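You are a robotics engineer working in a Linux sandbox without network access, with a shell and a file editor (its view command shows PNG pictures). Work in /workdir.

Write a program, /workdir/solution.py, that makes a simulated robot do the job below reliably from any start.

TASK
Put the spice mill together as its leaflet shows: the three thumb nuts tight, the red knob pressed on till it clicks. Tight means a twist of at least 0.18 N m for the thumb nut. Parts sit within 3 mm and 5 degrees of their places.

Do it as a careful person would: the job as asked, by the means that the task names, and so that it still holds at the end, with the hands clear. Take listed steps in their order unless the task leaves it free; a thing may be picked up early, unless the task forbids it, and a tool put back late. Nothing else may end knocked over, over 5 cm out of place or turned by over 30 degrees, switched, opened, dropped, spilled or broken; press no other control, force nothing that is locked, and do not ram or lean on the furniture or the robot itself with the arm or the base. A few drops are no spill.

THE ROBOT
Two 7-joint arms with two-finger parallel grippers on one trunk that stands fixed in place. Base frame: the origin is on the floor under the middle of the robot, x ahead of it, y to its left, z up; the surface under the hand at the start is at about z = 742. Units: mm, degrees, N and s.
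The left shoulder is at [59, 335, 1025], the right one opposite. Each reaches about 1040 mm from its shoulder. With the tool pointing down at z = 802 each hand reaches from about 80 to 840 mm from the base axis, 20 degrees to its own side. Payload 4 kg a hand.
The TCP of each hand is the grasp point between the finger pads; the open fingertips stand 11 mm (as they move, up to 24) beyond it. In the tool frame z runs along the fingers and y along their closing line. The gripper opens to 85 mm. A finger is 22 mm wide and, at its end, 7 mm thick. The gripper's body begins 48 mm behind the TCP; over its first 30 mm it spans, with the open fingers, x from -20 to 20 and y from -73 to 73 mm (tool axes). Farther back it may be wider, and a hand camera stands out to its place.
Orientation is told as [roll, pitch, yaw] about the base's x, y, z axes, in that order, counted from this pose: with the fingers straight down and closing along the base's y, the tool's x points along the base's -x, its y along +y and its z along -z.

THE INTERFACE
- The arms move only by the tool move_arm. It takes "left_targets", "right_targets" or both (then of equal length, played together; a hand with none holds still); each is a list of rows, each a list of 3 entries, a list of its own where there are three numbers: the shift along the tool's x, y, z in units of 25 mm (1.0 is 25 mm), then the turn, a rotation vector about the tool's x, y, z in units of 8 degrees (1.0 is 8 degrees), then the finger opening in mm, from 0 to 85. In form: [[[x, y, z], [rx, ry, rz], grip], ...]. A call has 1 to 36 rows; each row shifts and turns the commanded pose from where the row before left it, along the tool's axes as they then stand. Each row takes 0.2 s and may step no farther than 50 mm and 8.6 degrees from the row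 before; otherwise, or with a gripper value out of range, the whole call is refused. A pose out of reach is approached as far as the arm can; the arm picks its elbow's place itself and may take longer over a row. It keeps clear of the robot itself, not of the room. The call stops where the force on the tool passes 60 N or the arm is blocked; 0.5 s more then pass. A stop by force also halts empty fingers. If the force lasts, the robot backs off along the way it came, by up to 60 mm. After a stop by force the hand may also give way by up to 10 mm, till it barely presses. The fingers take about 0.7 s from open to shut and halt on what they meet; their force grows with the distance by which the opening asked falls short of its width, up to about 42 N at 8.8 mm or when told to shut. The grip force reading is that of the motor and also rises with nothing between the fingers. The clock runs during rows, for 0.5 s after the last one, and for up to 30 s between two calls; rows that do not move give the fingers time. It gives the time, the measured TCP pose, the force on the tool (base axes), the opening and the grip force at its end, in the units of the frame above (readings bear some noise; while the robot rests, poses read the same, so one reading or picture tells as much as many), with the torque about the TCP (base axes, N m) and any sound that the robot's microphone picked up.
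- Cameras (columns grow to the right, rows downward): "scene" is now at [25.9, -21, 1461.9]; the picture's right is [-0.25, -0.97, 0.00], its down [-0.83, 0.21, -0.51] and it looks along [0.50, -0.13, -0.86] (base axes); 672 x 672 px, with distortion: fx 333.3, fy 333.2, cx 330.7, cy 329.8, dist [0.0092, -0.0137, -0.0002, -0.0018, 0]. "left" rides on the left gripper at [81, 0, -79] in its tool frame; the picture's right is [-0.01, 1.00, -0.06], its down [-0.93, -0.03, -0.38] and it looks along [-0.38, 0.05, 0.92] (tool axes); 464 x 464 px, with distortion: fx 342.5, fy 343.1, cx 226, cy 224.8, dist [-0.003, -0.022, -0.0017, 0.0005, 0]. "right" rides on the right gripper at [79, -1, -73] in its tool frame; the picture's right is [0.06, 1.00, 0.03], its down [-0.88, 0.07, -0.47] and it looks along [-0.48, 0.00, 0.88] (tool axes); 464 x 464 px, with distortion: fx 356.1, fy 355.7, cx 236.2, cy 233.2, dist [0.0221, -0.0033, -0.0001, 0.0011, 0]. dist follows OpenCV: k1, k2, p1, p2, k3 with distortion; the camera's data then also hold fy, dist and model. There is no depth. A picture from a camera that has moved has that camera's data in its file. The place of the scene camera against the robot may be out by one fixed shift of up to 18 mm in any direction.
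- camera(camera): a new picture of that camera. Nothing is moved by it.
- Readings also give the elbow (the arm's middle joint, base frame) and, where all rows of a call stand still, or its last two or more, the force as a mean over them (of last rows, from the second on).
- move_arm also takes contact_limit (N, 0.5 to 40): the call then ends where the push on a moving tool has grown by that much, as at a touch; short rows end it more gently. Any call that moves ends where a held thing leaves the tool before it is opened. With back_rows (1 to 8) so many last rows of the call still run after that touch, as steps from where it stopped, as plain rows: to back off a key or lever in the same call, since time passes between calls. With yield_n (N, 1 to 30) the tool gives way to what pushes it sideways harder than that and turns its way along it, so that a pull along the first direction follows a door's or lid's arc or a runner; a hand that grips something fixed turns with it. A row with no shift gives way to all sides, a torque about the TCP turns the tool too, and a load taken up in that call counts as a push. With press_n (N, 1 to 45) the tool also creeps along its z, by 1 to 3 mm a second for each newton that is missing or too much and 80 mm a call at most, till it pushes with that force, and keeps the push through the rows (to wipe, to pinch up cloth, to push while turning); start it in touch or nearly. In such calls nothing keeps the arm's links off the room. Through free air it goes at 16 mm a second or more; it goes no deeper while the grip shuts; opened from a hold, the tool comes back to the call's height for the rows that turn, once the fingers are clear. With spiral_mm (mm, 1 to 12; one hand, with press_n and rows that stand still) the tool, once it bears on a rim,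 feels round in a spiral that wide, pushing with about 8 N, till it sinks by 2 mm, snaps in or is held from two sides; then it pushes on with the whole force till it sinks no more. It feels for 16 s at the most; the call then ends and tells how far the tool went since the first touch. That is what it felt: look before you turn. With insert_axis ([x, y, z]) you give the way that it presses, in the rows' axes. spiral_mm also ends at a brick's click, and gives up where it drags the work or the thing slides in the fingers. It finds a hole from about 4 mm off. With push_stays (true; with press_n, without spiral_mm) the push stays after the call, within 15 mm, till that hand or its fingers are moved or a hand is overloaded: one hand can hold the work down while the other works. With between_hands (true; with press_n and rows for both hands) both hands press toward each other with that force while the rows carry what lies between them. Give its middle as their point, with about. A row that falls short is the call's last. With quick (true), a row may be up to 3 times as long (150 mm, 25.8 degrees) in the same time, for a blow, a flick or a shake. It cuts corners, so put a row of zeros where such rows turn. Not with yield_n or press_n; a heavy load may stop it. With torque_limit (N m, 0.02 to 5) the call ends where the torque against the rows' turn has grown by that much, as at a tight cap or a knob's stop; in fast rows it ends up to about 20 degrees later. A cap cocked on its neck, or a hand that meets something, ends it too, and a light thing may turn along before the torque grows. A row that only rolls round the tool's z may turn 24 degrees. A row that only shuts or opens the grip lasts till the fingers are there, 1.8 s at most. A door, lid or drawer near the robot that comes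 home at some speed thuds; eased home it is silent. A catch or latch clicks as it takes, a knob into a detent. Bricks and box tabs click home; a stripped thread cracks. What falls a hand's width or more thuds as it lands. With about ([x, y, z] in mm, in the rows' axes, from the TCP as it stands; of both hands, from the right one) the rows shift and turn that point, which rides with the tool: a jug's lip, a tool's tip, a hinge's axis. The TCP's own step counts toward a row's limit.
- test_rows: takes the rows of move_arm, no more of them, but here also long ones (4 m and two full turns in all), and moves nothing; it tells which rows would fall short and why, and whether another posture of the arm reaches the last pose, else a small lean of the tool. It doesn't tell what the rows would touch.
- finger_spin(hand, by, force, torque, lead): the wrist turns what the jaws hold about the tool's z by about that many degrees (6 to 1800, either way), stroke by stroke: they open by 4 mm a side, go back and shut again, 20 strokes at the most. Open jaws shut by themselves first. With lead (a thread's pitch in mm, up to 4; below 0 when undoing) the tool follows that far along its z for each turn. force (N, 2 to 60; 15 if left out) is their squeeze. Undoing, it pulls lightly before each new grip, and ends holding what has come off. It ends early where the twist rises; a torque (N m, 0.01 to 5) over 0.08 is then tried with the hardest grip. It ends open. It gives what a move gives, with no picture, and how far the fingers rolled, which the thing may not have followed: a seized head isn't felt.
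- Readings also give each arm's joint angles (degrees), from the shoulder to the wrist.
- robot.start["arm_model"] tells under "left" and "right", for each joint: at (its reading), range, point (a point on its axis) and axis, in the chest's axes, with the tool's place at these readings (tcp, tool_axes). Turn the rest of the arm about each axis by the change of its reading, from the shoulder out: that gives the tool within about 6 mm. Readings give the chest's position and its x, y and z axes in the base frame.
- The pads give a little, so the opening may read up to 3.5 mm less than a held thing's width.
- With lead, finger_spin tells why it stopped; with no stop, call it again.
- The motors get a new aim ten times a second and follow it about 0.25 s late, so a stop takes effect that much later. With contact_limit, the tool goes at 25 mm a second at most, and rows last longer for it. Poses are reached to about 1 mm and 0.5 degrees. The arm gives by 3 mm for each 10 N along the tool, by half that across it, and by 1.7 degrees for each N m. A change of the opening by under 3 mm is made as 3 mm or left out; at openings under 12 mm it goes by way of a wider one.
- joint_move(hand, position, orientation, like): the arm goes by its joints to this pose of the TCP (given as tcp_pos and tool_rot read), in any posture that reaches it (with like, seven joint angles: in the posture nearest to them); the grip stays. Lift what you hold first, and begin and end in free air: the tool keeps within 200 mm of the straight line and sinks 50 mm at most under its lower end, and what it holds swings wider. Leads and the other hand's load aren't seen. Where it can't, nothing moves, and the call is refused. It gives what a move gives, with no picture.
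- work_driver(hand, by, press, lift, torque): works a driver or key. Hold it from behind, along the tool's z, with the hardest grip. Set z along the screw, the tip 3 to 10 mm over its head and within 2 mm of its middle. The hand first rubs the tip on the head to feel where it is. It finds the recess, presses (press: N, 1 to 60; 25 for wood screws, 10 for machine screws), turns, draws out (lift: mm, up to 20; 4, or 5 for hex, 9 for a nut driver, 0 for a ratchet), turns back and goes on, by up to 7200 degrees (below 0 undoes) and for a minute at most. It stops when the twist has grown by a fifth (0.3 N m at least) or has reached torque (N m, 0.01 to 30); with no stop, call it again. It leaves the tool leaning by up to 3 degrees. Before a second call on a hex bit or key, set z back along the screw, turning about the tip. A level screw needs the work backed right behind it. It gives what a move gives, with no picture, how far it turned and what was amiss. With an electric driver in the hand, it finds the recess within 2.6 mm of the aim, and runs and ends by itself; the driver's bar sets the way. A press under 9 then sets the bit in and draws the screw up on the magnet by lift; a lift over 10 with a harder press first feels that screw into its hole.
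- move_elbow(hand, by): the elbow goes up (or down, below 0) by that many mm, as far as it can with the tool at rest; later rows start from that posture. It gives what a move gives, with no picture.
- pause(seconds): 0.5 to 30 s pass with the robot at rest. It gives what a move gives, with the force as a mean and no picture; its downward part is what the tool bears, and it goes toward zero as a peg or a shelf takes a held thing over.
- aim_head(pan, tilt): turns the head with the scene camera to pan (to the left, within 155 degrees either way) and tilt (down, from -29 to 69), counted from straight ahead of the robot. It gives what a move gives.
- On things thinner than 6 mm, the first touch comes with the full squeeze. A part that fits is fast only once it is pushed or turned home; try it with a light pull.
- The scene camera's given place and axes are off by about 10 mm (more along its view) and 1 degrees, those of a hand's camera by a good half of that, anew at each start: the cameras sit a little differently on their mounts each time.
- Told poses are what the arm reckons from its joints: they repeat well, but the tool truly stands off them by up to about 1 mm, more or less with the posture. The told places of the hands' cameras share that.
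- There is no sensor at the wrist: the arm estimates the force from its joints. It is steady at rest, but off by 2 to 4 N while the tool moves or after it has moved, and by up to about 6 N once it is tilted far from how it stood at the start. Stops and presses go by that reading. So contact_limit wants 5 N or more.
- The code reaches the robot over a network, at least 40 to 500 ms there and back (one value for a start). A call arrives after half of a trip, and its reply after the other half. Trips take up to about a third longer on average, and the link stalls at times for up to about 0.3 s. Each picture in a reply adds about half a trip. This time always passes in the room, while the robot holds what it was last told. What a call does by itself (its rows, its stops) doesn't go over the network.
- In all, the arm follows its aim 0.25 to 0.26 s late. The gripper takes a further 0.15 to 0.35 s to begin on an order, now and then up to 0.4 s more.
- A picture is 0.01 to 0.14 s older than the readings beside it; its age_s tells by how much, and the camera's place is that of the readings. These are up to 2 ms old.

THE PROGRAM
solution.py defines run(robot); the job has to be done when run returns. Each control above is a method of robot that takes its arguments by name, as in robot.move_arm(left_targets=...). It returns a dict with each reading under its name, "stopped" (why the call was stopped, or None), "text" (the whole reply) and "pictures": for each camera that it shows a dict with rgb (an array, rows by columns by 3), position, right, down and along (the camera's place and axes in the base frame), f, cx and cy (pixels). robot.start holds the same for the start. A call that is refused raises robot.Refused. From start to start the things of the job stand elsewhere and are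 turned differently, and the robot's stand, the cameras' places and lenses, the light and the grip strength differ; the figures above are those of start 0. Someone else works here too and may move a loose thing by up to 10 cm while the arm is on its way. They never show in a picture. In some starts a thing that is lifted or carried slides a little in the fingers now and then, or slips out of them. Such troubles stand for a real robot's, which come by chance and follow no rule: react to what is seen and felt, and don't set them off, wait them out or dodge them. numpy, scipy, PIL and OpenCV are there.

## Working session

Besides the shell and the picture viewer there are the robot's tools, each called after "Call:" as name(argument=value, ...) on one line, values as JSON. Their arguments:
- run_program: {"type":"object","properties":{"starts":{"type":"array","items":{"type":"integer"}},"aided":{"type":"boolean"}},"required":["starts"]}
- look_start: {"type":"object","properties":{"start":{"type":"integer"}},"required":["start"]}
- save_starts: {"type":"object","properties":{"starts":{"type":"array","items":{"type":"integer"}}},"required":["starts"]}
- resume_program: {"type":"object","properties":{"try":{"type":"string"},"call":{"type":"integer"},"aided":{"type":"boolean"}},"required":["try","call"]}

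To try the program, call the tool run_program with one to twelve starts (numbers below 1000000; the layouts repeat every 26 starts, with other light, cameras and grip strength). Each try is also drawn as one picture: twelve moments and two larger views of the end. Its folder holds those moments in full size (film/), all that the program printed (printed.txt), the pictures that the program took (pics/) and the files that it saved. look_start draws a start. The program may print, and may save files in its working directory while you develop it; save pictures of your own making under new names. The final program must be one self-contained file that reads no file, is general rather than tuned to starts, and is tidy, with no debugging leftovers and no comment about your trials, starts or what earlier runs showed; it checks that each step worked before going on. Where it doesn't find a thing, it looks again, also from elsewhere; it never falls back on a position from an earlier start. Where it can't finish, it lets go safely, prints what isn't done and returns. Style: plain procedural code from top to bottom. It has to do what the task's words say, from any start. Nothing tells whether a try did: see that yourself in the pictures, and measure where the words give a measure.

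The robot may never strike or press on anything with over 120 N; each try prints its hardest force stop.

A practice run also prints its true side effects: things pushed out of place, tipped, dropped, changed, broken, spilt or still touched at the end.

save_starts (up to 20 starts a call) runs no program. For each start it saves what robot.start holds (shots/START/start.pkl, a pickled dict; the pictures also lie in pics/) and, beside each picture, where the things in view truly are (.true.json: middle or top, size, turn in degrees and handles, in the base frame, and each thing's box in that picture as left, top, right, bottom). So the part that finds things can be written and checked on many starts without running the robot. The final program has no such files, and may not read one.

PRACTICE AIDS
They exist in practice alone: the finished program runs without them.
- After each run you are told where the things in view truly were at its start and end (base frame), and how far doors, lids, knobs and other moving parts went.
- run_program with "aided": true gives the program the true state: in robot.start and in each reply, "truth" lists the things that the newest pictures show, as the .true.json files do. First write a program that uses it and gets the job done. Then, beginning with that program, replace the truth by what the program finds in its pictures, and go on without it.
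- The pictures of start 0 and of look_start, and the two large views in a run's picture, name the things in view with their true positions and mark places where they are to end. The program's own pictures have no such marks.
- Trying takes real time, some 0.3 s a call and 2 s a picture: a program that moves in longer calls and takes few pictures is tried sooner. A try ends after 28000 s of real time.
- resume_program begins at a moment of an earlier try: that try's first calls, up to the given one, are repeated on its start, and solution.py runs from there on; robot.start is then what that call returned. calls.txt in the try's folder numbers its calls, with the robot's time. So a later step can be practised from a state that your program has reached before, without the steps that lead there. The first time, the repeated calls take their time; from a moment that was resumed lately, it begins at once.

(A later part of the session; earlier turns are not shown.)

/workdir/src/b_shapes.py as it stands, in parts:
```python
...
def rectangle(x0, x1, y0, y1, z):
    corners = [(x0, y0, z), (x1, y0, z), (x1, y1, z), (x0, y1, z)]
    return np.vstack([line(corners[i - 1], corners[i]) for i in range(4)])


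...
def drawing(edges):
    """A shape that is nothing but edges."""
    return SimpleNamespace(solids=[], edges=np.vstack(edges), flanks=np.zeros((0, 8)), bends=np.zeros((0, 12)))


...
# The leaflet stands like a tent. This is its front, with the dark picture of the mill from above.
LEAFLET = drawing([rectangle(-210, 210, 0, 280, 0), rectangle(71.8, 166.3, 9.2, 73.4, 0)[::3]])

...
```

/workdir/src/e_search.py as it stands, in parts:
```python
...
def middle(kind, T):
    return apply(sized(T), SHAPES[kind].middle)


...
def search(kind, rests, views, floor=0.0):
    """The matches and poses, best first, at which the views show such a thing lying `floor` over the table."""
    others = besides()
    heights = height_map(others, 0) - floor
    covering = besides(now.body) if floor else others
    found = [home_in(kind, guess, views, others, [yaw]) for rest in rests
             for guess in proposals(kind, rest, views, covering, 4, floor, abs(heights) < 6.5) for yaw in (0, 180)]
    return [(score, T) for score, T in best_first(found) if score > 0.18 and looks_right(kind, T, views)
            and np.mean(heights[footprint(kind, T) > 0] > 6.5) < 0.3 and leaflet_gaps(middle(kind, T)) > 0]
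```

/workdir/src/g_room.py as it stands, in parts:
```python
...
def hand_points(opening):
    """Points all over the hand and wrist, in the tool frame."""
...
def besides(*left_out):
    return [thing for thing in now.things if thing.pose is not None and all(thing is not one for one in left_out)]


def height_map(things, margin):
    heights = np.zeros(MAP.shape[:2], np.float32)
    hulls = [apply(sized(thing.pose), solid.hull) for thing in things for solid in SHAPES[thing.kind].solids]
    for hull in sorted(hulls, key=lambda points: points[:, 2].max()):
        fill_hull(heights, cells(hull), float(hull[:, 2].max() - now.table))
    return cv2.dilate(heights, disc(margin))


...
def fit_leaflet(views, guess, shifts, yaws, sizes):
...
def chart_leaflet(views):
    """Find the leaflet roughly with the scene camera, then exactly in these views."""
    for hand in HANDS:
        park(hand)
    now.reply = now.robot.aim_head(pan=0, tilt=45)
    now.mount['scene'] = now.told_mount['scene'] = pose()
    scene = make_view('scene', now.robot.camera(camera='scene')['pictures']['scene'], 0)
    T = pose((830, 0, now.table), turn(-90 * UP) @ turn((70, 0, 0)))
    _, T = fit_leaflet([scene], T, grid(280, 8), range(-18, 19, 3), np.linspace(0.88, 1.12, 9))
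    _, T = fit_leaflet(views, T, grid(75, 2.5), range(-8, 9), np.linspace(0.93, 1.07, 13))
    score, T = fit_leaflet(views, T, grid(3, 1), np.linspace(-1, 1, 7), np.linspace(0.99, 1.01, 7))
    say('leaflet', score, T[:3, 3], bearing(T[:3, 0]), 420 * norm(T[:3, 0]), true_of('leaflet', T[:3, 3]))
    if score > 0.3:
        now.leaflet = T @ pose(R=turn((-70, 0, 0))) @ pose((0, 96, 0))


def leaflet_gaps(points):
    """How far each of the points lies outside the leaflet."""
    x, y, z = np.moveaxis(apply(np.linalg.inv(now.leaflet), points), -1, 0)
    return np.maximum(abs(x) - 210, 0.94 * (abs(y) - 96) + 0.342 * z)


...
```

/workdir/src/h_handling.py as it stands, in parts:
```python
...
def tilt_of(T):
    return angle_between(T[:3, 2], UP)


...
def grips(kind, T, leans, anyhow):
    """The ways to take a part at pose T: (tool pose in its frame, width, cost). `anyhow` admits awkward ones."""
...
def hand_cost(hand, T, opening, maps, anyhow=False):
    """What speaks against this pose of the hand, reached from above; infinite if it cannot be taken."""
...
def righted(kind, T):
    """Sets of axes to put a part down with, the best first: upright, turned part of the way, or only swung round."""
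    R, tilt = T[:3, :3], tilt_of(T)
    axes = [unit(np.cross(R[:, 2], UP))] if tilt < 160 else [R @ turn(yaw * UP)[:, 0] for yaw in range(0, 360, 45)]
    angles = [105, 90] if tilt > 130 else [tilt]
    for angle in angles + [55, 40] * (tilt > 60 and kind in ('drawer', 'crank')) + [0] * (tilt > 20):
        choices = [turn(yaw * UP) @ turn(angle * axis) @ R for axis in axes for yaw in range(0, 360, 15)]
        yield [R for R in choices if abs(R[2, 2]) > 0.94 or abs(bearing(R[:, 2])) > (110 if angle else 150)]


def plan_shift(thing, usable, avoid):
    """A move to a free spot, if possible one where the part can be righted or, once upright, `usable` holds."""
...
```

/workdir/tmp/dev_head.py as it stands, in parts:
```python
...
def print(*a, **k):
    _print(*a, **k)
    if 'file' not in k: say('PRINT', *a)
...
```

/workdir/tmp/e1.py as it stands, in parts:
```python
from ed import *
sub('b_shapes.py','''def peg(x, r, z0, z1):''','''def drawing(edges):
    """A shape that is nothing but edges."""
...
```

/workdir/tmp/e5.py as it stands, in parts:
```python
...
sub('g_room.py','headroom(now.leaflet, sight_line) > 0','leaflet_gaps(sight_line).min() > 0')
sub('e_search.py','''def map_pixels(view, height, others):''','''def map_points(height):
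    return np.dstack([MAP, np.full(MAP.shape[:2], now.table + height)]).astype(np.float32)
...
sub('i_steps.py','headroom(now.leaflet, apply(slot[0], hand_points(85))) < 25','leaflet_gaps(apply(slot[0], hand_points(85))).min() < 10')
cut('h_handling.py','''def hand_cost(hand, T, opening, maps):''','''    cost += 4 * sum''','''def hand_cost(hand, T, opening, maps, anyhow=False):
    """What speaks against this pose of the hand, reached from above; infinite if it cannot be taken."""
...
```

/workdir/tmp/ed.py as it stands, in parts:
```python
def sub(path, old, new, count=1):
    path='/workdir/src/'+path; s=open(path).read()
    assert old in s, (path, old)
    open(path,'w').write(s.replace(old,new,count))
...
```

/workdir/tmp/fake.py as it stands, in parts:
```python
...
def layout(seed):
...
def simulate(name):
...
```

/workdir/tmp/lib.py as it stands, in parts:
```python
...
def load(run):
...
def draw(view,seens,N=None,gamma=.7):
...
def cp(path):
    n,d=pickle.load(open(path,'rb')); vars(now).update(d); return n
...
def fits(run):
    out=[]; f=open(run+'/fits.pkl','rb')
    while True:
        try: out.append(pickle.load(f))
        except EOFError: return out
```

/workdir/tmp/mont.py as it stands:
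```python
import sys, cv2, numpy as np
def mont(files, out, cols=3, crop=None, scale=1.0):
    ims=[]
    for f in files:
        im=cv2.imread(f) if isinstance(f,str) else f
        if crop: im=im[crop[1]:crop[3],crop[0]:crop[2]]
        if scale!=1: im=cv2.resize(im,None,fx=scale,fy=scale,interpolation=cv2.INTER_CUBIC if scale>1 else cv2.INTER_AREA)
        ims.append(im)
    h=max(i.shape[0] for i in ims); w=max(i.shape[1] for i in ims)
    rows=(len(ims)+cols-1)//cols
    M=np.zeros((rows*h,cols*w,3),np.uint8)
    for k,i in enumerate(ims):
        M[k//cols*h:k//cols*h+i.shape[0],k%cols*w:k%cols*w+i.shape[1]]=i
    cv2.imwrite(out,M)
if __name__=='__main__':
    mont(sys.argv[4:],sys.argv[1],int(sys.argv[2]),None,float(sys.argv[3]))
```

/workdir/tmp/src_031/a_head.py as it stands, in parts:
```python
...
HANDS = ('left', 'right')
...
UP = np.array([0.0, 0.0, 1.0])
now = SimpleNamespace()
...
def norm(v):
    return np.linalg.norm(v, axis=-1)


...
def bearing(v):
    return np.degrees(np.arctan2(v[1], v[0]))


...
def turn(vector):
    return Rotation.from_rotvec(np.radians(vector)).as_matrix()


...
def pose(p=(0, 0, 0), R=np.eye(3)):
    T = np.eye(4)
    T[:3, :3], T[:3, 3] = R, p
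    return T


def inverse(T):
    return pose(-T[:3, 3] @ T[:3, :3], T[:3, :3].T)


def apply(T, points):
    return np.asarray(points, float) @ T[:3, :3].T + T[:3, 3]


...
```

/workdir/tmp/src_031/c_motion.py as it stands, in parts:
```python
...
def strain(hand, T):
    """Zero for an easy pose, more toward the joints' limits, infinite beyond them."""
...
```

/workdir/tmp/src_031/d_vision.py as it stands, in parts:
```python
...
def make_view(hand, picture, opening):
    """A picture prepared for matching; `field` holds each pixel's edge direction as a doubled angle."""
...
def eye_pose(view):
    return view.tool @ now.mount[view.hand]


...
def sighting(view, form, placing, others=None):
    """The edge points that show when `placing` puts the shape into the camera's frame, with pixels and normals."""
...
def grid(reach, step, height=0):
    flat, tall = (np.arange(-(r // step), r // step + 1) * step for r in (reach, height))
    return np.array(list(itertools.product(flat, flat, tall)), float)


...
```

```bash
cd /workdir && cat > tmp/v1.py <<'EOF'
exec(open('/workdir/tmp/lib.py').read())
def pv(f,o=85):
    p=json.load(open(f[:-3]+'json')); p['rgb']=cv2.imread(f)[:,:,::-1]
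    return make_view(f.split('_')[-1][:-4],p,o)
ims=[]
for run in sorted(glob.glob('runs/034*')):
    cp(run+'/cp_01.pkl')
    t=[t for f in fits(run) for t in f['truth'] if 'leaflet' in t['name']][0]
    now.mount['scene']=now.told_mount['scene']=np.eye(4)
    S=pv(sorted(glob.glob(run+'/pics/*scene.png'))[1]); t0=time.time()
    T0 = pose((830, 0, now.table), turn(-90 * UP) @ turn((70, 0, 0)))
    s, T = fit_leaflet([S], T0, grid(280, 8), range(-18, 19, 3), np.linspace(0.88, 1.12, 9))
    print(run, t['centre'], t['size'], t['yaw'], '|', round(s,2), T[:3,3], bearing(T[:3,0]), 420*norm(T[:3,0]), round(time.time()-t0))
    g=grid(480,8); g=g[abs(g[:,0])<170]; t0=time.time()
    s, T2 = fit_leaflet([S], T0, g, range(-18, 19, 3), np.linspace(0.88, 1.12, 9))
    print('      wide', round(s,2), T2[:3,3], bearing(T2[:3,0]), 420*norm(T2[:3,0]), round(time.time()-t0))
    ims.append(draw(S,[sighting(S,LEAFLET,inverse(eye_pose(S))@X) for X in (T,T2)],N=232))
mont(ims,'tmp/m.png',3)
EOF
python3 tmp/v1.py
python3 - <<'EOF'
import json,glob
seen={}
for f in sorted(glob.glob('/workdir/shots/*/pics/*scene.true.json')):
    d=json.load(open(f)); d=d if isinstance(d,list) else d.get('things',d)
    for t in d:
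        if 'leaflet' in t['name']: print(f.split('/')[3], t.get('centre'), t.get('size'), t.get('yaw'))
EOF
```

```text
runs/034_start13 [895.0, 65.0, 862.0] [391.0, 179.0, 247.0] -90.0 | 0.64 [822.    72.   738.49] -87.0 382.2 3
      wide 0.64 [822.    72.   738.49] -87.0 382.2 3
runs/034_start14 [893.0, -42.0, 857.0] [390.0, 179.0, 246.0] -90.0 | 0.64 [846.   -48.   733.94] -83.99999999999999 394.79999999999995 2
      wide 0.64 [846.   -48.   733.94] -83.99999999999999 394.79999999999995 2Traceback (most recent call last):
  File "/workdir/tmp/v1.py", line 8, in <module>
    t=[t for f in fits(run) for t in f['truth'] if 'leaflet' in t['name']][0]
      ~~~~~~~~~~~~~~~~~~~~~~~~~~~~~~~~~~~~~~~~~~~~~~~~~~~~~~~~~~~~~~~~~~~~^^^
IndexError: list index out of range
```

View /workdir/tmp/m.png

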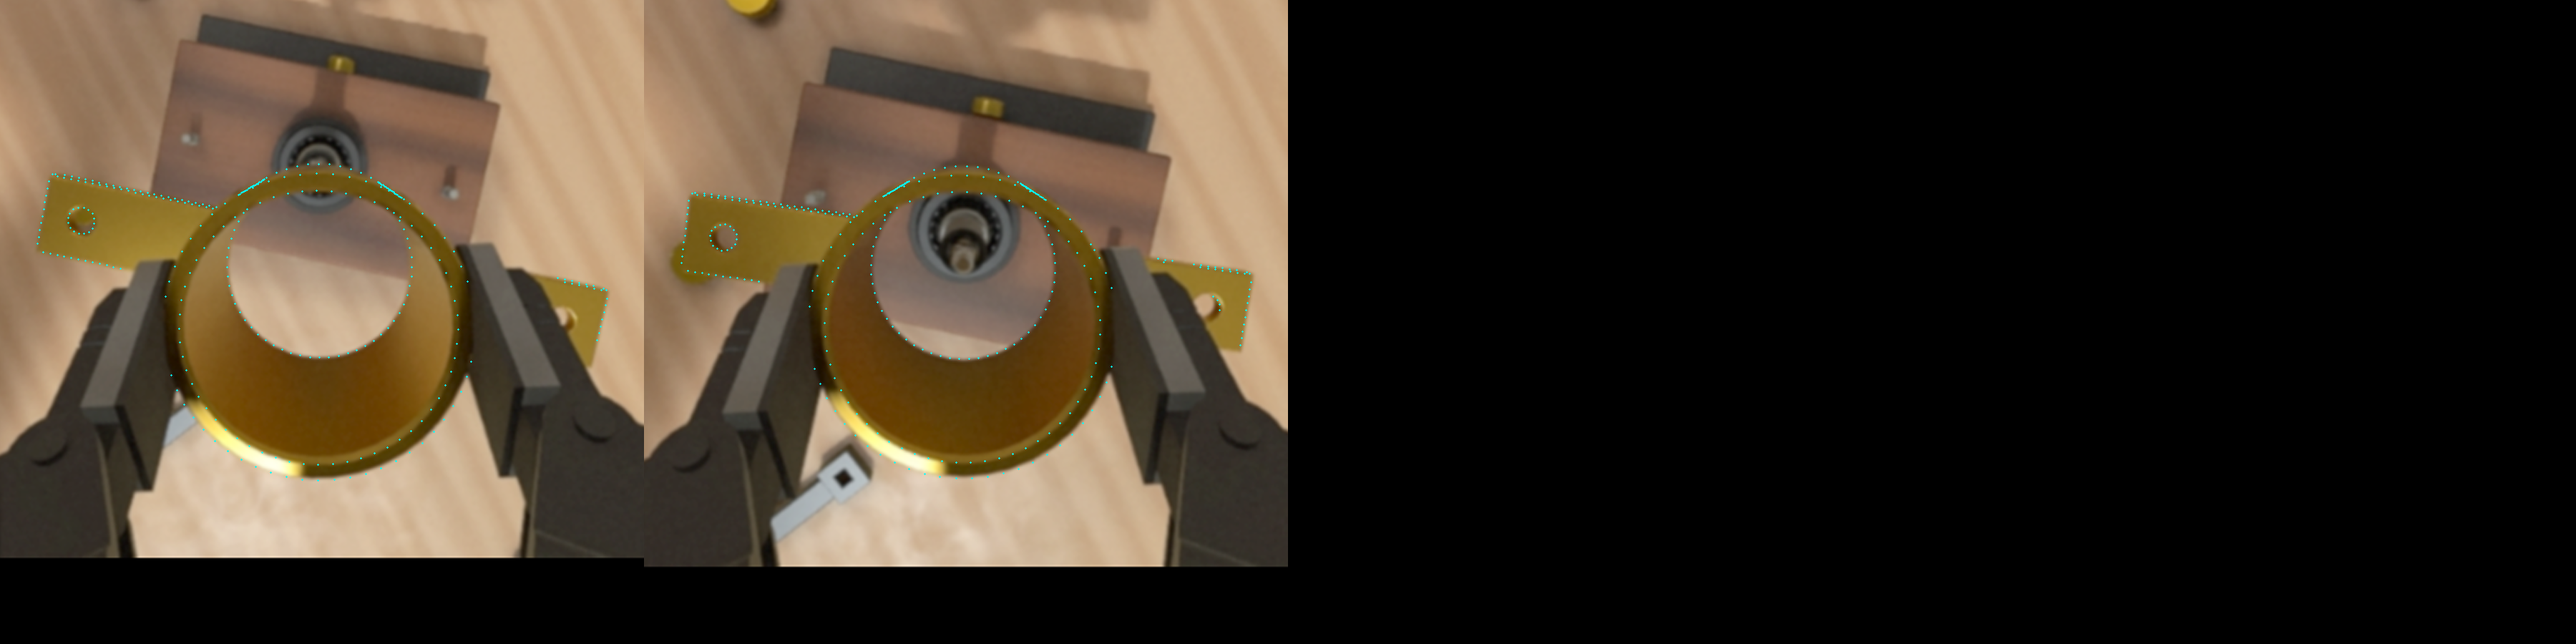

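```bash
cd /workdir && sed -i "s|    t=\[t for f in fits(run) for t in f\['truth'\] if 'leaflet' in t\['name'\]\]\[0\]|    t=([t for f in fits(run) for t in f['truth'] if 'leaflet' in t['name']]+[dict(centre=None,size=None,yaw=None)])[0]|" tmp/v1.py && python3 tmp/v1.py; ls shots shots/* | head -40
```

```text
runs/034_start13 [895.0, 65.0, 862.0] [391.0, 179.0, 247.0] -90.0 | 0.64 [822.    72.   738.49] -87.0 382.2 3
      wide 0.64 [822.    72.   738.49] -87.0 382.2 3
runs/034_start14 [893.0, -42.0, 857.0] [390.0, 179.0, 246.0] -90.0 | 0.64 [846.   -48.   733.94] -83.99999999999999 394.79999999999995 3
      wide 0.64 [846.   -48.   733.94] -83.99999999999999 394.79999999999995 3
runs/034_start15 None None None | 0.37 [ 838.   -280.    743.47] -89.99999999999999 445.19999999999993 3
      wide 0.59 [ 830.   -312.    743.47] -83.99999999999999 419.9999999999999 3
runs/034_start16 [914.0, -140.0, 873.0] [395.0, 181.0, 250.0] -97.0 | 0.66 [ 822.   -144.    747.89] -92.99999999999999 394.79999999999995 3
      wide 0.66 [ 822.   -144.    747.89] -92.99999999999999 394.79999999999995 3
runs/034_start17 [901.0, -40.0, 877.0] [406.0, 186.0, 257.0] -89.0 | 0.71 [846.   -24.   748.28] -87.0 407.4 2
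      wide 0.71 [846.   -24.   748.28] -87.0 407.4 3
runs/034_start18 [900.0, 20.0, 875.0] [413.0, 190.0, 261.0] -89.0 | 0.65 [806.     8.   744.11] -87.0 407.4 3
      wide 0.65 [806.     8.   744.11] -87.0 407.4 3
shots:
0
1
10
11
12
2
26
260
261
27
28
29
3
4
5
52
53
54
55
6
7
8
9

shots/0:
pics
start.pkl

shots/1:
pics
start.pkl

shots/10:
pics
start.pkl

shots/11:
pics
start.pkl
```

View /workdir/tmp/m.png

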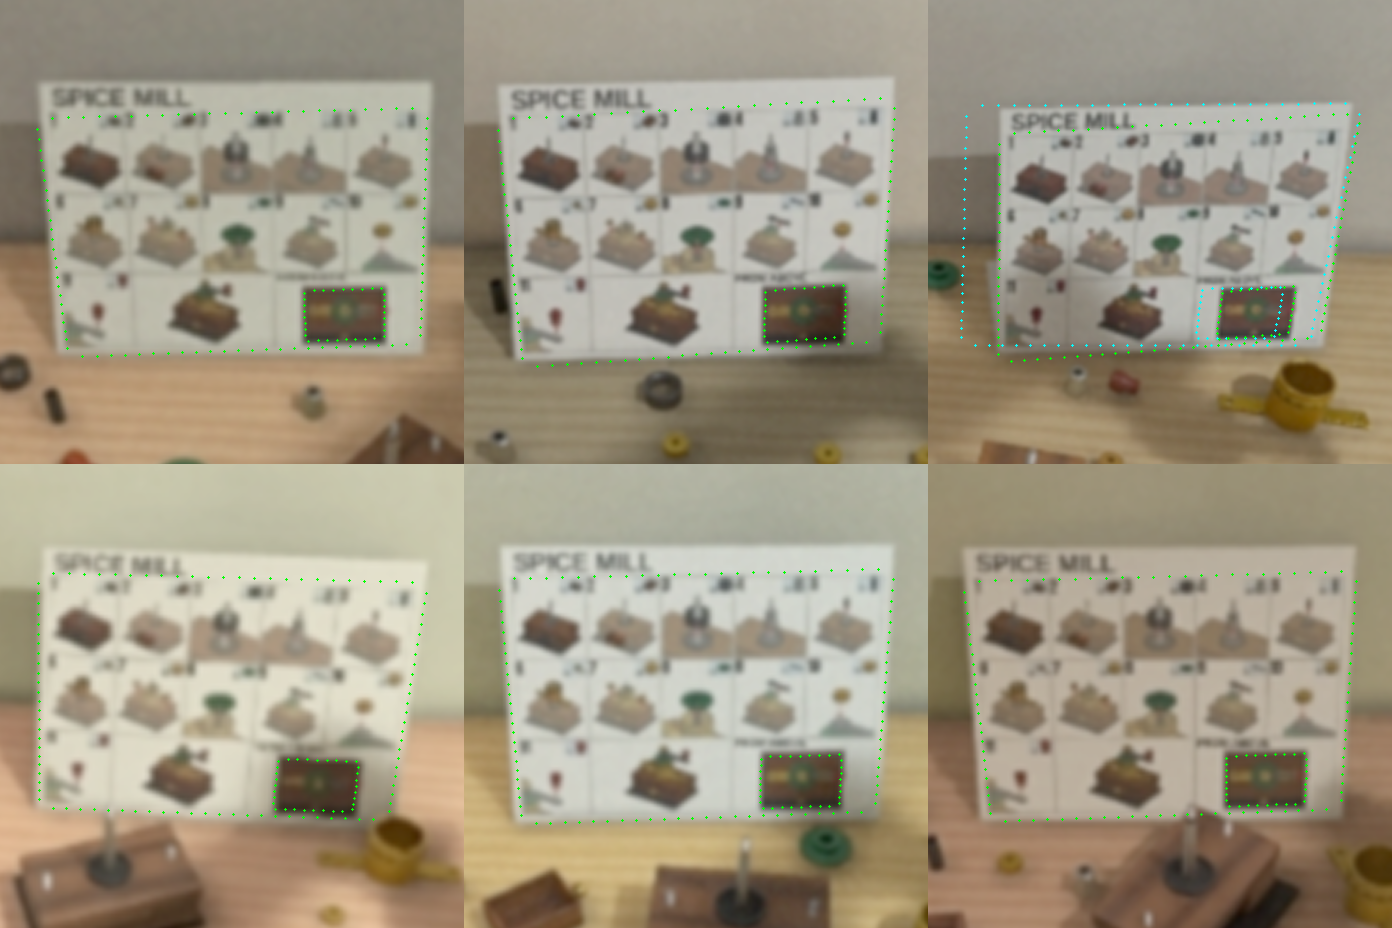

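```bash
cd /workdir && cat > tmp/v2.py <<'EOF'
exec(open('/workdir/tmp/lib.py').read())
def pv(f,o=85):
    p=json.load(open(f[:-3]+'json')); p['rgb']=cv2.imread(f)[:,:,::-1]
    return make_view(f.split('_')[-1][:-4],p,o)
ims=[]
for run in sorted(glob.glob('runs/034*')):
    cp(run+'/cp_01.pkl')
    t=([t for f in fits(run) for t in f['truth'] if 'leaflet' in t['name']]+[dict(centre=(881,-283),size=390,yaw=None)])[0]
    now.mount['scene']=now.told_mount['scene']=np.eye(4)
    pics=sorted((f for f in glob.glob(run+'/pics/*.png') if '/000_' not in f),key=lambda f:int(os.path.basename(f).split('_')[0]))
    S=pv([f for f in pics if 'scene' in f][0]); V=[pv(f) for f in pics[8:20]]
    print(run, t['centre'], t['size'], t['yaw'])
    for H in (280,297,315,325):
        LEAFLET = drawing([rectangle(-210, 210, 0, H, 0), rectangle(71.8, 166.3, 9.2, 73.4, 0)[::3]])
        T0 = pose((830, 0, now.table), turn(-90 * UP) @ turn((70, 0, 0)))
        g=grid(480,8); g=g[abs(g[:,0])<170]
        s, T = fit_leaflet([S], T0, g, range(-18, 19, 3), np.linspace(0.88, 1.12, 9))
        if H==315: ims.append(draw(S,[sighting(S,LEAFLET,inverse(eye_pose(S))@T)],N=232))
        c=lambda T:(T @ pose(R=turn((-70, 0, 0))) @ pose((0, 96, 0)))[:2,3]
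        _, T2 = fit_leaflet(V, T, grid(75, 2.5), range(-8, 9), np.linspace(0.93, 1.07, 13))
        s2, T2 = fit_leaflet(V, T2, grid(3, 1), np.linspace(-1, 1, 7), np.linspace(0.99, 1.01, 7))
        print('   ',H, round(s,2), c(T), round(bearing(T[:3,0])), round(420*norm(T[:3,0])),'|',round(s2,2), c(T2), round(bearing(T2[:3,0]),1), round(420*norm(T2[:3,0])),flush=True)
mont(ims,'tmp/m.png',3)
EOF
timeout 570 python3 tmp/v2.py
```

```text
runs/034_start13 [895.0, 65.0, 862.0] [391.0, 179.0, 247.0] -90.0
    280 0.64 [909.24  76.57] -87 382 | 0.6 [896.97  63.52] -89.7 389
    297 0.74 [920.12  75.28] -93 395 | 0.61 [896.69  64.02] -89.7 390
    315 0.76 [909.24  76.57] -87 382 | 0.61 [896.97  63.52] -89.7 389
    325 0.7 [893.36  72.  ] -90 382 | 0.61 [895.87  63.03] -89.3 387
runs/034_start14 [893.0, -42.0, 857.0] [390.0, 179.0, 246.0] -90.0
    280 0.64 [935.75 -38.57] -84 395 | 0.6 [895.07 -40.43] -89.0 394
    297 0.61 [943.75 -38.57] -84 395 | 0.59 [894.51 -42.46] -89.3 389
    315 0.64 [927.75 -38.57] -84 395 | 0.61 [895.57 -40.95] -89.3 394
    325 0.59 [935.75 -38.57] -84 395 | 0.61 [895.07 -40.43] -89.0 394
runs/034_start15 (881, -283) 390 None
    280 0.59 [ 925.47 -301.97] -84 420 | 0.6 [ 882.44 -282.91] -88.3 389
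    297 0.66 [ 933.87 -306.98] -87 420 | 0.6 [ 882.96 -283.43] -88.7 389
    315 0.58 [ 916.82 -296.98] -81 420 | 0.6 [ 881.85 -283.93] -88.3 387
    325 0.54 [ 916.82 -296.98] -81 420 | 0.62 [ 882.15 -283.42] -88.3 388
runs/034_start16 [914.0, -140.0, 873.0] [395.0, 181.0, 250.0] -97.0
    280 0.66 [ 912.12 -148.72] -93 395 | 0.59 [ 915.39 -141.42] -96.3 393
    297 0.66 [ 912.12 -148.72] -93 395 | 0.59 [ 915.39 -141.42] -96.3 393
    315 0.67 [ 904.12 -148.72] -93 395 | 0.6 [ 915.83 -141.94] -96.7 393
    325 0.61 [ 904.12 -148.72] -93 395 | 0.6 [ 915.83 -141.94] -96.7 393
runs/034_start17 [901.0, -40.0, 877.0] [406.0, 186.0, 257.0] -89.0
    280 0.71 [938.99 -19.13] -87 407 | 0.6 [902.37 -37.82] -88.7 411
    297 0.71 [949.87 -18.98] -87 420 | 0.6 [902.75 -38.36] -89.0 410
    315 0.73 [930.99 -19.13] -87 407 | 0.61 [902.88 -38.36] -89.0 411
    325 0.63 [938.99 -19.13] -87 407 | 0.6 [903.38 -38.36] -89.0 411
runs/034_start18 [900.0, 20.0, 875.0] [413.0, 190.0, 261.0] -89.0
    280 0.65 [898.99  12.87] -87 407 | 0.59 [901.68  20.19] -88.7 412
    297 0.7 [910.  16.] -90 420 | 0.6 [901.86  19.7 ] -88.7 413
    315 0.71 [898.99  12.87] -87 407 | 0.59 [901.68  19.19] -88.7 412
    325 0.62 [898.99  12.87] -87 407 | 0.59 [901.68  20.19] -88.7 412
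```

```bash
cd /workdir/tmp && python3 - <<'EOF'
from ed import *
sub('g_room',"""    _, T = fit_leaflet([scene], T, grid(280, 8), range(-18, 19, 3), np.linspace(0.88, 1.12, 9))
""","""    anywhere = np.array(list(itertools.product(range(-200, 201, 8), range(-560, 561, 8), [0])))
    _, T = fit_leaflet([scene], T, anywhere, range(-18, 19, 3), np.linspace(0.88, 1.12, 9))
""")
sub('b_shapes',"rectangle(-210, 210, 0, 280, 0)","rectangle(-210, 210, 0, 305, 0)")
sub('e_search',"leaflet_gaps(middle(kind, T)) > 0]","leaflet_gaps(middle(kind, T)) > -10]")
EOF
cat ed.py; cd ..; grep -n "305\|anywhere\|> -10" src/*.py; cat tmp/fake.py; cat tmp/u6.py
```

```text
def sub(path, old, new, count=1):
    path='/workdir/src/'+path; s=open(path).read()
    assert old in s, (path, old)
    open(path,'w').write(s.replace(old,new,count))
def cut(path, start, end, new):
    path='/workdir/src/'+path; s=open(path).read()
    i=s.index(start); j=s.index(end,i) if end else len(s)
    open(path,'w').write(s[:i]+new+s[j:])
src/g_room.py:78:    """The heights to stay over; a thing that was lost may be anywhere near where it was last seen."""
exec(open('/workdir/tmp/lib.py').read())
import traceback
VERB=False
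def say(*a):
    if VERB: print(*a)
def tent(cx,cy,yaw,W):
    s=W/420; along,inward=np.moveaxis((MAP-[cx,cy])@turn(yaw*UP)[:2,:2],2,0)
    return sized(pose((cx,cy,now.table),turn(yaw*UP)),s),((abs(along)<210*s)*2.75*np.maximum(0,96*s-abs(inward))).astype(np.float32)
def layout(seed):
    rng=np.random.default_rng(seed); U=rng.uniform
    now.scale=U(.93,1.07); now.table=U(731,750); ty=U(-8,8); cy=ty*12+U(-70,70); cx=U(880,975)
    now.leaflet,now.true_tent=tent(cx,cy,ty-90,420*now.scale)
    F=pose((cx,cy,0),turn(ty*UP)); L=(MAP-[cx,cy])@F[:2,:2]
    napkin=((L[...,0]+225)/48)**2+((L[...,1]-440)/100)**2<1
    table=(L[...,0]<105)&(L[...,0]>-690)&(L[...,1]>-600)&(MAP[...,1]<600)&(MAP[...,0]<1000)
    now.things=[SimpleNamespace(kind=k,pose=None,seat=None,last_seen=None) for k in ('body',)+PARTS]; now.body=now.things[0]
    for t in now.things:
        taken=cv2.dilate(np.uint8((height_map(besides(),0)+now.true_tent>0)|napkin|~table),disc(12))
        while True:
            p=np.array([U(480,740),U(-150,120)]) if t.kind=='body' else np.array([U(370,940 if U()<.35 else 830),cy+U(-480,400)])
            if min(norm(p-shoulder(h)[:2]) for h in HANDS)>890: continue
            T=resting(t.kind,turn(U(0,360)*UP)@turn(RESTS[t.kind][0]),p)
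            m=np.zeros(MAP.shape[:2],np.uint8); h=SHAPES[t.kind].hull
            fill_hull(m,cells(apply(sized(T),box(*np.c_[h.min(0),h.max(0)].ravel()).hull)))
            if not (m&taken).any(): break
        t.pose=T
    now.napkin=np.float32(napkin*50)
    chart_room(table&~napkin&(now.true_tent==0))
class Fake:
    class Refused(Exception): pass
    def __init__(s):
        s.T={h:rest_pose(h) for h in HANDS}; s.g={h:85. for h in HANDS}; s.notes=[]; s.rows=0
    def reply(s,stopped=None):
        r=dict(stopped=stopped,heard='click')
        for h in HANDS:
            r[h+'_tcp_pos']=s.T[h][:3,3].copy(); r[h+'_tool_rot']=Rotation.from_matrix(s.T[h][:3,:3]*[-1,1,-1]).as_euler('xyz',degrees=True)
            r[h+'_opening']=now.move.width if now.carried and now.move.hand==h and s.g[h]<now.move.width else s.g[h]; r[h+'_joint angles']=posture(h,s.T[h])
        return r
    def note(s,text):
        names=[f.name for f in traceback.extract_stack()]; names=[n for n in names[names.index('carry_out')+1:] if n not in('note','move_arm','play','straight')] if 'carry_out' in names else ['end']
        key=(text.split('|')[0],'/'.join(names))
        if key not in [k for k,_ in s.notes]: s.notes.append((key,text+' @'+key[1]+' ['+now.stepname+']'))
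    def move_arm(s,**k):
        h='left' if 'left_targets' in k else 'right'
        H=height_map([t for t in besides(now.carried) if t is not getattr(now,'target',None) and (t.seat is None)and t is not now.body],0)
        for sh,rv,g in k[h+'_targets']:
            assert norm(np.array(sh))<=2.001 and (norm(np.array(rv))*8<=8.6 or (norm(np.array(rv[:2]))<1e-3 and abs(rv[2])<=3)), (sh,rv)
            A=s.T[h]; s.T[h]=A@pose(np.array(sh)*25,turn(np.array(rv)*8)); s.g[h]=g; s.rows+=1
            carrying=now.carried and now.move.hand==h
            P=hand_points(round(max(g,now.move.width) if carrying else g))
            if carrying: P=np.vstack([P,apply(sized(now.move.held),SHAPES[now.carried.kind].edges[:,:3])])
            for T in line_path(A,s.T[h],10):
                Q=apply(T,P)
                for name,M in (('tent',now.true_tent),('part',H),('napkin',now.napkin)):
                    hh=sample(M,cells(Q)[None],cv2.INTER_NEAREST)[0]; d=(Q[:,2]-now.table-hh)[hh>0]
                    if len(d) and d.min()<(-15 if name=='napkin' else -1): s.note('hit %s| %.0f at %s'%(name,d.min(),T[:3,3].round()))
            q=posture(h,s.T[h]); l=norm(stretch(h,s.T[h]))
            if l>726 or l<255 or abs(q[6])>170 or q[5]>116 or q[5]<8: s.note('limit| %s %s l%.0f %s'%(h,s.T[h][:3,3].round(),l,q.round()))
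        return s.reply()
    def finger_spin(s,**k): return s.reply('twist')
    def joint_move(s,hand,position,orientation,like):
        s.T[hand]=pose(position,hand_axes(orientation[2]-180,orientation[1],orientation[0])); return s.reply()
snap=raise_elbow=lambda hand:None; holding=lambda move:True
def look_at(thing,views): now.target=thing
measure_hold=lambda *a:None
measure=lambda *a:None
gap_of=lambda *a:0.
home_in=lambda kind,guess,*a:(1,guess)
_let_go=let_go
def let_go(thing,move,T):
    _let_go(thing,move,T); thing.true=T; now.target=None
def find_again(thing):
    T=thing.true; rests=[turn(y*UP)@turn(r) for r in RESTS[thing.kind] for y in range(0,360,5)]
    key=(lambda R:angle_between(R[:,2],T[:3,2])) if thing.kind in ROUND else (lambda R:norm(turn_vector(R.T@T[:3,:3])))
    if len(look_around(thing.last_seen,190))<3: now.robot.note('few views|')
    thing.pose=resting(thing.kind,min(rests,key=key),thing.last_seen)
_take=take
def take(thing,move):
    now.takes.append(thing.kind[:3]+('%d'%(180-tilt_of(thing.pose@move.grip)) if 180-tilt_of(thing.pose@move.grip)>44 else '')); say('take',thing.kind,move.hand,thing.pose[:3,3],'lean',180-tilt_of(thing.pose@move.grip),'heading',bearing((thing.pose@move.grip)[:3,0]),'cost',move.cost,'to',move.goal[:3,3]); _take(thing,move)
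def picture():
    im=np.zeros((*MAP.shape[:2],3),np.uint8); im[...,0]=np.clip(now.clutter*2,0,200); im[...,1]=np.clip(height_map(besides(),0)*20,0,255)
    return np.ascontiguousarray(im.transpose(1,0,2)[::-1,::-1])
def simulate(name):
    t0=time.time(); now.carried=now.move=None; now.failed=[]; now.takes=[]; R=now.robot=Fake(); now.reply=R.reply()
    now.aim={h:tool(h) for h in HANDS}; now.grip={h:85. for h in HANDS}
    now.mount={h:pose((80,0,-76),np.c_[[0,1,0],[-.906,0,-.423],[-.423,0,.906]]) for h in HANDS}
    im=picture(); res='ok'
    for t in now.things:
        n=max(len(viewpoints(h,middle(t.kind,t.pose),190)) for h in HANDS)
        if n<2: R.notes.append((0,'only %d views of %s at %s'%(n,t.kind,t.pose[:3,3].round())))
    for now.stepname,*step in STEPS[1:]:
        try: carry_out(*step)
        except GiveUp as e: res='FAIL %s: %s'%(now.stepname,e); break
        except Exception: res='BUG '+traceback.format_exc(-2); break
    else: withdraw()
    print(name,res,len(now.takes),' '.join(now.takes),'rows',R.rows,'%.0fs'%(time.time()-t0),*['\n     '+n for _,n in R.notes],flush=True)
    if res!='ok' or R.notes: cv2.imwrite('/workdir/tmp/fk/%s.png'%name,np.hstack([im,picture()]))
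os.makedirs('/workdir/tmp/fk',exist_ok=True)
def from_run(run):
    cp(run+'/cp_01.pkl'); t=[t for f in fits(run) for t in f['truth'] if 'leaflet' in t['name']][0]
    now.leaflet,now.true_tent=tent(t['centre'][0]+2,t['centre'][1],t['yaw'],t['size'][0]); now.napkin=0*now.leaflet
    chart_room(now.clutter==0)
if __name__=='__main__':
    for a in sys.argv[1:]:
        if a=='-v': VERB=True; continue
        if a.startswith('runs'): from_run(a); simulate(a[5:])
        else: layout(int(a)); simulate(a)
__name__='x'
exec(open('/workdir/tmp/fake.py').read())
layout(81); simulate('81')
k=[t for t in now.things if t.kind=='knob'][0]; print(k.pose[:3,3],k.pose[:3,2])
maps=[height_map(besides(k),m) for m in (2,8)]
for g,w,c in grips('knob',k.pose,(40,50,-30,-40,60,0),True):
    T=k.pose@g; hc=hand_cost('left',T,w+8,maps,True)
    if np.isfinite(hc): print(round(bearing(T[:3,0])),round(180-tilt_of(T)),round(w),round(c,1),round(hc,1))
print([s for s in free_spots(k,0)][:10])Traceback (most recent call last):
  File "<stdin>", line 2, in <module>
  File "/workdir/tmp/ed.py", line 3, in sub
    path='/workdir/src/'+path; s=open(path).read()
                                 ~~~~^^^^^^
FileNotFoundError: [Errno 2] No such file or directory: '/workdir/src/g_room'
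```

```bash
cd /workdir && timeout 550 python3 tmp/fake.py -v 310 315 2>&1 | tail -60; ls tmp/fk | tail
```

```text
take cover right [420.6   89.66 749.18] lean 0.0036237034220221176 heading 96.48709832672456 cost 0.0 to [442.   158.   749.68]
take crank left [431.99 -41.81 749.18] lean 0.0036237034220221176 heading -13.35271206566655 cost 0.0 to [614.39 178.89 749.68]
take drawer right [ 646.45 -311.21  749.18] lean 0.003623703321437688 heading 21.81962310297843 cost 0.24660030286381185 to [502.6  -13.26 758.11]
drawer short -3.5000000000003837
take ring right [ 677.01 -187.48  749.18] lean 28.0000002155154 heading -57.773639660002175 cost 0.0 to [553.18 -35.22 813.85]
   left 2.2737367544323206e-13
take cone left [774.54  55.5  749.18] lean 28.0000002155154 heading -2.3429531717345244 cost 1.5932985692171768 to [553.18 -35.22 814.85]
   left -3.410605131648481e-13
take sleeve right [488.27 263.12 749.18] lean 28.0000002155154 heading 15.856883003535597 cost 1.5 to [553.18 -35.22 843.03]
   left -2.2737367544323206e-13
take hopper left [ 377.37 -190.35  749.18] lean 16.000000399628277 heading -93.38724797771161 cost 0.3000000000000003 to [553.18 -35.22 812.05]
   left -3.410605131648481e-13
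take nut right [ 495.38 -239.54  749.18] lean 0.003623703321437688 heading -17.724314943041136 cost 0.4088875081454717 to [579.93  26.39 816.36]
   left -1.1368683772161603e-13
take nut right [ 705.59 -355.04  749.18] lean 0.003623703321437688 heading -34.70922514064578 cost 1.749443090550751 to [526.43 -96.84 816.36]
   left 1.1368683772161603e-13
take cover right [442.   158.   749.18] lean 10.000000649880974 heading 111.48709832672454 cost 0.0 to [553.18 -35.22 861.98]
   left 7.958078640513122e-13
take crank left [614.39 178.89 749.18] lean 0.0036237034220221176 heading -13.35271206566655 cost 0.5432273967061273 to [553.18 -35.22 881.53]
   left 1.1368683772161603e-13
take nut right [ 770.17 -188.06  749.18] lean 15.000000427661519 heading 9.962455744952413 cost 0.544367577314897 to [ 743.98 -199.99  749.68]
take nut right [ 743.98 -199.99  749.18] lean 0.0036237034220221176 heading -35.037544255047585 cost 1.094116293854743 to [553.18 -35.22 891.15]
   left -1.1368683772161603e-13
   crank -9.75348098167153e-16
310 FAIL pressing the knob on: no hand can get at the knob 13 cov cra dra rin con sle hop nut nut cov cra nut nut rows 2311 17s
take drawer left [489.19 401.7  747.75] lean 0.0036237034220221176 heading 25.263766000700798 cost 0.17609169409835915 to [470.67 176.08 748.25]
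take drawer left [470.67 176.08 747.75] lean 12.000000539110914 heading -94.7362339992992 cost 1.5048255930139318 to [ 617.33 -126.53  757.  ]
drawer short -3.5000000000006395
take ring left [654.23 267.57 747.75] lean 28.0000002155154 heading -62.163212418267776 cost 0.18079627259419837 to [ 674.52 -126.89  814.82]
   left 0.0
take cone right [ 814.9  -104.48  747.75] lean 28.0000002155154 heading 25.25273551077159 cost 0.5652366148198286 to [ 674.52 -126.89  815.86]
   left 0.0
take sleeve left [392.27 -84.6  747.75] lean 28.0000002155154 heading 3.379997361666049 cost 1.8428679771456653 to [ 674.52 -126.89  845.09]
   left 2.2737367544323206e-13
take hopper left [ 473.63 -283.94  747.75] lean 28.0000002155154 heading -16.29407599916862 cost 1.1463631552716271 to [ 674.52 -126.89  812.95]
   left 0.0
take nut right [490.85  16.64 747.75] lean 0.0036237034220221176 heading 79.54731665652471 cost 1.7398451926166019 to [674.97 -57.22 817.42]
   left 1.1368683772161603e-13
take nut left [723.91 283.25 747.75] lean 15.000000427661547 heading 50.237959933312766 cost 0.31292103052351694 to [540.02 102.01 748.25]
take nut right [540.02 102.01 747.75] lean 0.0036237034220221176 heading -39.76204006668723 cost 1.1263257703410776 to [ 674.08 -196.57  817.42]
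   left 0.0
take cover left [827.47 250.36 747.75] lean 15.000000427661519 heading -9.437964533413284 cost 1.4940147516908329 to [566.    72.   748.25]
take cover right [566.    72.   747.75] lean 10.000000649881002 heading -9.437964533413291 cost 0.09616433259592914 to [ 674.52 -126.89  864.74]
   left -1.1368683772161603e-13
take crank right [ 523.52 -319.8   747.75] lean 0.003623703321437688 heading 47.66136265670975 cost 1.3288242144769327 to [ 674.52 -126.89  885.02]
   left 0.0
take nut right [429.14 282.01 747.75] lean 15.000000427661547 heading 54.97780745280812 cost 0.3604562284875367 to [439.98 192.   748.25]
take nut right [439.98 192.   747.75] lean 0.0036237034220221176 heading 9.977807452808102 cost 1.9066524044420627 to [ 674.52 -126.89  895.01]
   left 0.0
   crank 1.835688835010809e-18
315 FAIL pressing the knob on: no hand can get at the knob 14 dra dra rin con sle hop nut nut nut cov cov cra nut nut rows 2328 20s
34.png
41.png
53.png
58.png
64.png
7.png
74.png
81.png
85.png
9.png
```

```bash
cd /workdir/tmp && python3 - <<'EOF'
from ed import *
sub('g_room.py',"""    _, T = fit_leaflet([scene], T, grid(280, 8), range(-18, 19, 3), np.linspace(0.88, 1.12, 9))
""","""    anywhere = np.array(list(itertools.product(range(-200, 201, 8), range(-560, 561, 8), [0])))
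    _, T = fit_leaflet([scene], T, anywhere, range(-18, 19, 3), np.linspace(0.88, 1.12, 9))
""")
sub('b_shapes.py',"rectangle(-210, 210, 0, 280, 0)","rectangle(-210, 210, 0, 305, 0)")
sub('e_search.py',"leaflet_gaps(middle(kind, T)) > 0]","leaflet_gaps(middle(kind, T)) > -10]")
EOF
cd ..; cat > tmp/v3.py <<'EOF'
__name__='x'
exec(open('/workdir/tmp/fake.py').read())
for seed in (310,315):
    layout(seed); simulate(str(seed))
    k=[t for t in now.things if t.kind=='knob'][0]; print(k.pose[:3,3],k.pose[:3,2], 'gap', leaflet_gaps(middle('knob',k.pose)), now.leaflet[:3,3])
    maps=[height_map(besides(k),m) for m in (2,8)]
    for g,w,c in grips('knob',k.pose,(40,50,-30,-40,60,0,22,55,62),True):
      for h in HANDS:
        T=k.pose@g; hc=hand_cost(h,T,w+8,maps,True)
        if np.isfinite(strain(h,T)): print(h,round(bearing(T[:3,0])),round(180-tilt_of(T)),round(w),round(c,1),round(hc,1), round(leaflet_gaps(apply(T,hand_points(round(w+8)))).min()))
EOF
python3 tmp/v3.py | uniq | head -70; python3 tmp/mont.py tmp/m.png 1 1 tmp/fk/310.png tmp/fk/315.png
```

```text
310 FAIL pressing the knob on: no hand can get at the knob 13 cov cra dra rin con sle hop nut nut cov cra nut nut rows 2311 17s
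[ 946.57 -208.32  758.48] [-0.98 -0.11  0.17] gap 58.96163673477645 [904.12  58.58 749.18]
right 6 40 26 0.0 inf -7
right 6 40 26 1.0 inf -8
315 FAIL pressing the knob on: no hand can get at the knob 14 dra dra rin con sle hop nut nut nut cov cov cra nut nut rows 2328 20s
[ 924.34 -413.66  757.39] [ 0.67 -0.72  0.17] gap 199.8816710446273 [974.15  -1.02 747.75]
right -47 50 27 0.3 1.3 50
right -47 60 27 1.2 inf 43
right -47 60 27 1.2 inf 42
right -47 60 27 2.2 1.2 44
right -47 60 27 2.2 1.0 44
right -47 55 27 2.1 1.1 46
right -47 55 27 3.1 1.2 45
right -47 55 27 3.1 1.2 47
right -47 62 27 2.4 inf 41
right -47 62 27 3.4 inf 43
```

View /workdir/tmp/m.png

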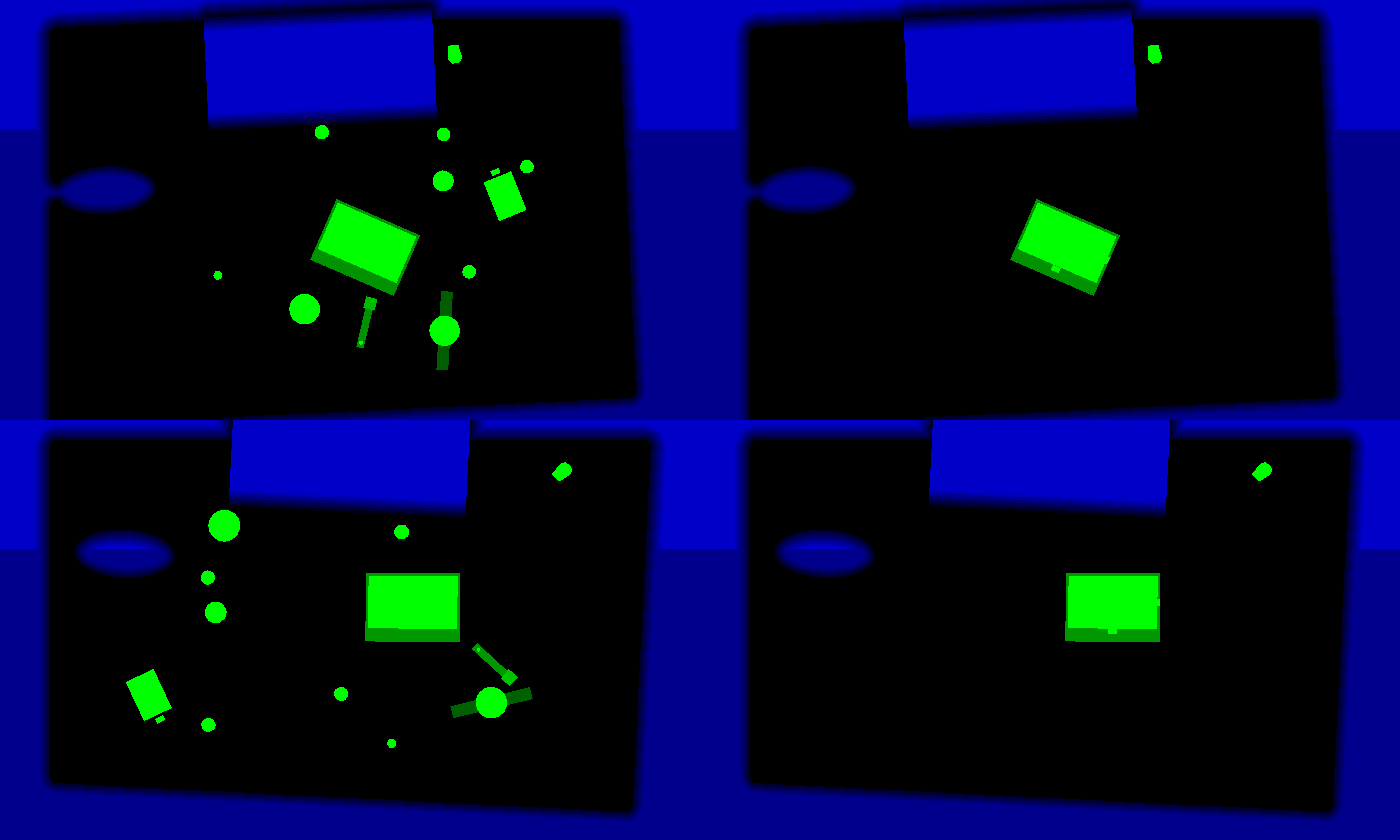

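```bash
cd /workdir/tmp && python3 - <<'EOF'
from ed import *
sub('h_handling.py',"""        yield [R for R in choices if abs(R[2, 2]) > 0.94 or abs(bearing(R[:, 2])) > (110 if angle else 150)]
""","""        yield [R for R in choices if abs(R[2, 2]) > 0.94 or abs(bearing(R[:, 2])) > (110 if angle else 150)]
    if tilt > 20:
        yield choices
""")
EOF
cd ..; (timeout 560 python3 tmp/fake.py 315 81 $(seq 400 412) > tmp/f1.txt &  timeout 560 python3 tmp/fake.py runs/034_start13 runs/034_start14 runs/034_start16 $(seq 413 424) > tmp/f2.txt; wait); cat tmp/f1.txt tmp/f2.txt | cut -c1-200
```

```text
315 ok 17 dra dra rin con sle hop nut nut nut cov cov cra nut nut kno60 kno kno rows 2740 11s
81 ok 13 dra rin con sle hop nut nut cov cra nut kno kno kno rows 2540 14s
400 ok 15 dra45 dra rin con sle hop nut nut cov cra cra nut nut kno kno rows 2560 8s
401 ok 15 dra dra rin con sle hop nut nut cov cra nut62 nut kno kno kno rows 2846 12s
402 ok 16 dra rin con sle hop nut nut nut nut cov cov cra nut nut kno kno rows 2663 9s 
     limit| right [ 437. -285.  818.] l296 [  2.  25.   0. 135. -79.   7.  96.] @stack/thread_on/carry/travel [fitting the sleeve]
403 ok 15 nut dra rin con sle hop nut nut cov cra cra nut nut kno kno rows 2530 10s
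404 ok 16 rin dra rin con sle hop nut nut nut cov cra nut nut kno kno kno rows 2720 17s
405 ok 16 nut dra rin con sle hop nut nut cov cra cra nut nut kno kno kno rows 2864 8s
406 ok 14 dra rin con sle hop nut nut cov cra cra nut nut kno kno rows 2593 6s
407 ok 12 dra rin con sle hop nut nut cov cra nut kno kno rows 2262 5s
408 FAIL fitting the crank: no hand can get at the crank 9 dra rin con sle hop nut nut cov cov rows 1658 10s
409 ok 13 nut dra rin con sle hop nut nut cov cra nut kno kno rows 2272 5s
410 FAIL pressing the knob on: no hand can get at the knob 13 dra dra rin con sle hop nut nut cov cra cra nut nut rows 2339 26s
411 ok 12 dra rin con sle hop nut nut cov cra nut kno kno rows 2280 5s
412 ok 15 hop dra rin con sle hop nut nut cov cra nut nut kno kno kno rows 2754 8s
034_start13 ok 12 dra rin con sle hop nut nut cov cra nut kno kno rows 2239 5s
034_start14 ok 13 dra rin con sle45 sle hop nut nut cov cra nut kno kno rows 2385 8s
034_start16 ok 15 cov dra dra rin con sle hop nut nut cov cra nut kno kno kno rows 2679 8s
413 ok 13 dra dra rin con sle hop nut nut cov cra nut kno kno rows 2363 6s
414 ok 17 cra nut dra dra rin con sle hop nut nut cov cra cra nut nut kno kno rows 2921 8s
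415 ok 15 dra rin con sle hop nut nut nut cov cra cra nut nut kno kno rows 2745 7s
416 ok 14 nut dra rin con sle hop nut nut cov cra nut kno kno kno rows 2572 14s
417 ok 15 dra rin con sle hop nut nut nut cov cra nut nut kno kno kno rows 2679 8s
418 ok 12 kno dra rin con sle hop nut nut cov cra nut kno rows 2430 5s
419 ok 15 nut dra dra rin con sle hop nut nut cov cra nut kno kno kno rows 2714 10s
420 ok 15 dra rin con sle hop nut nut nut nut cov cra nut nut kno kno rows 2769 7s
421 ok 14 nut dra rin con sle hop nut nut cov cov cra nut kno kno rows 2422 7s
422 ok 16 cov sle dra rin con sle hop nut nut nut cov cra nut nut kno kno rows 2601 6s
423 ok 16 dra dra rin con sle hop nut nut cov cov cra cra nut nut kno kno rows 2810 12s
424 ok 15 dra dra rin con sle45 sle hop nut nut cov cra nut nut kno kno rows 2624 6s
```

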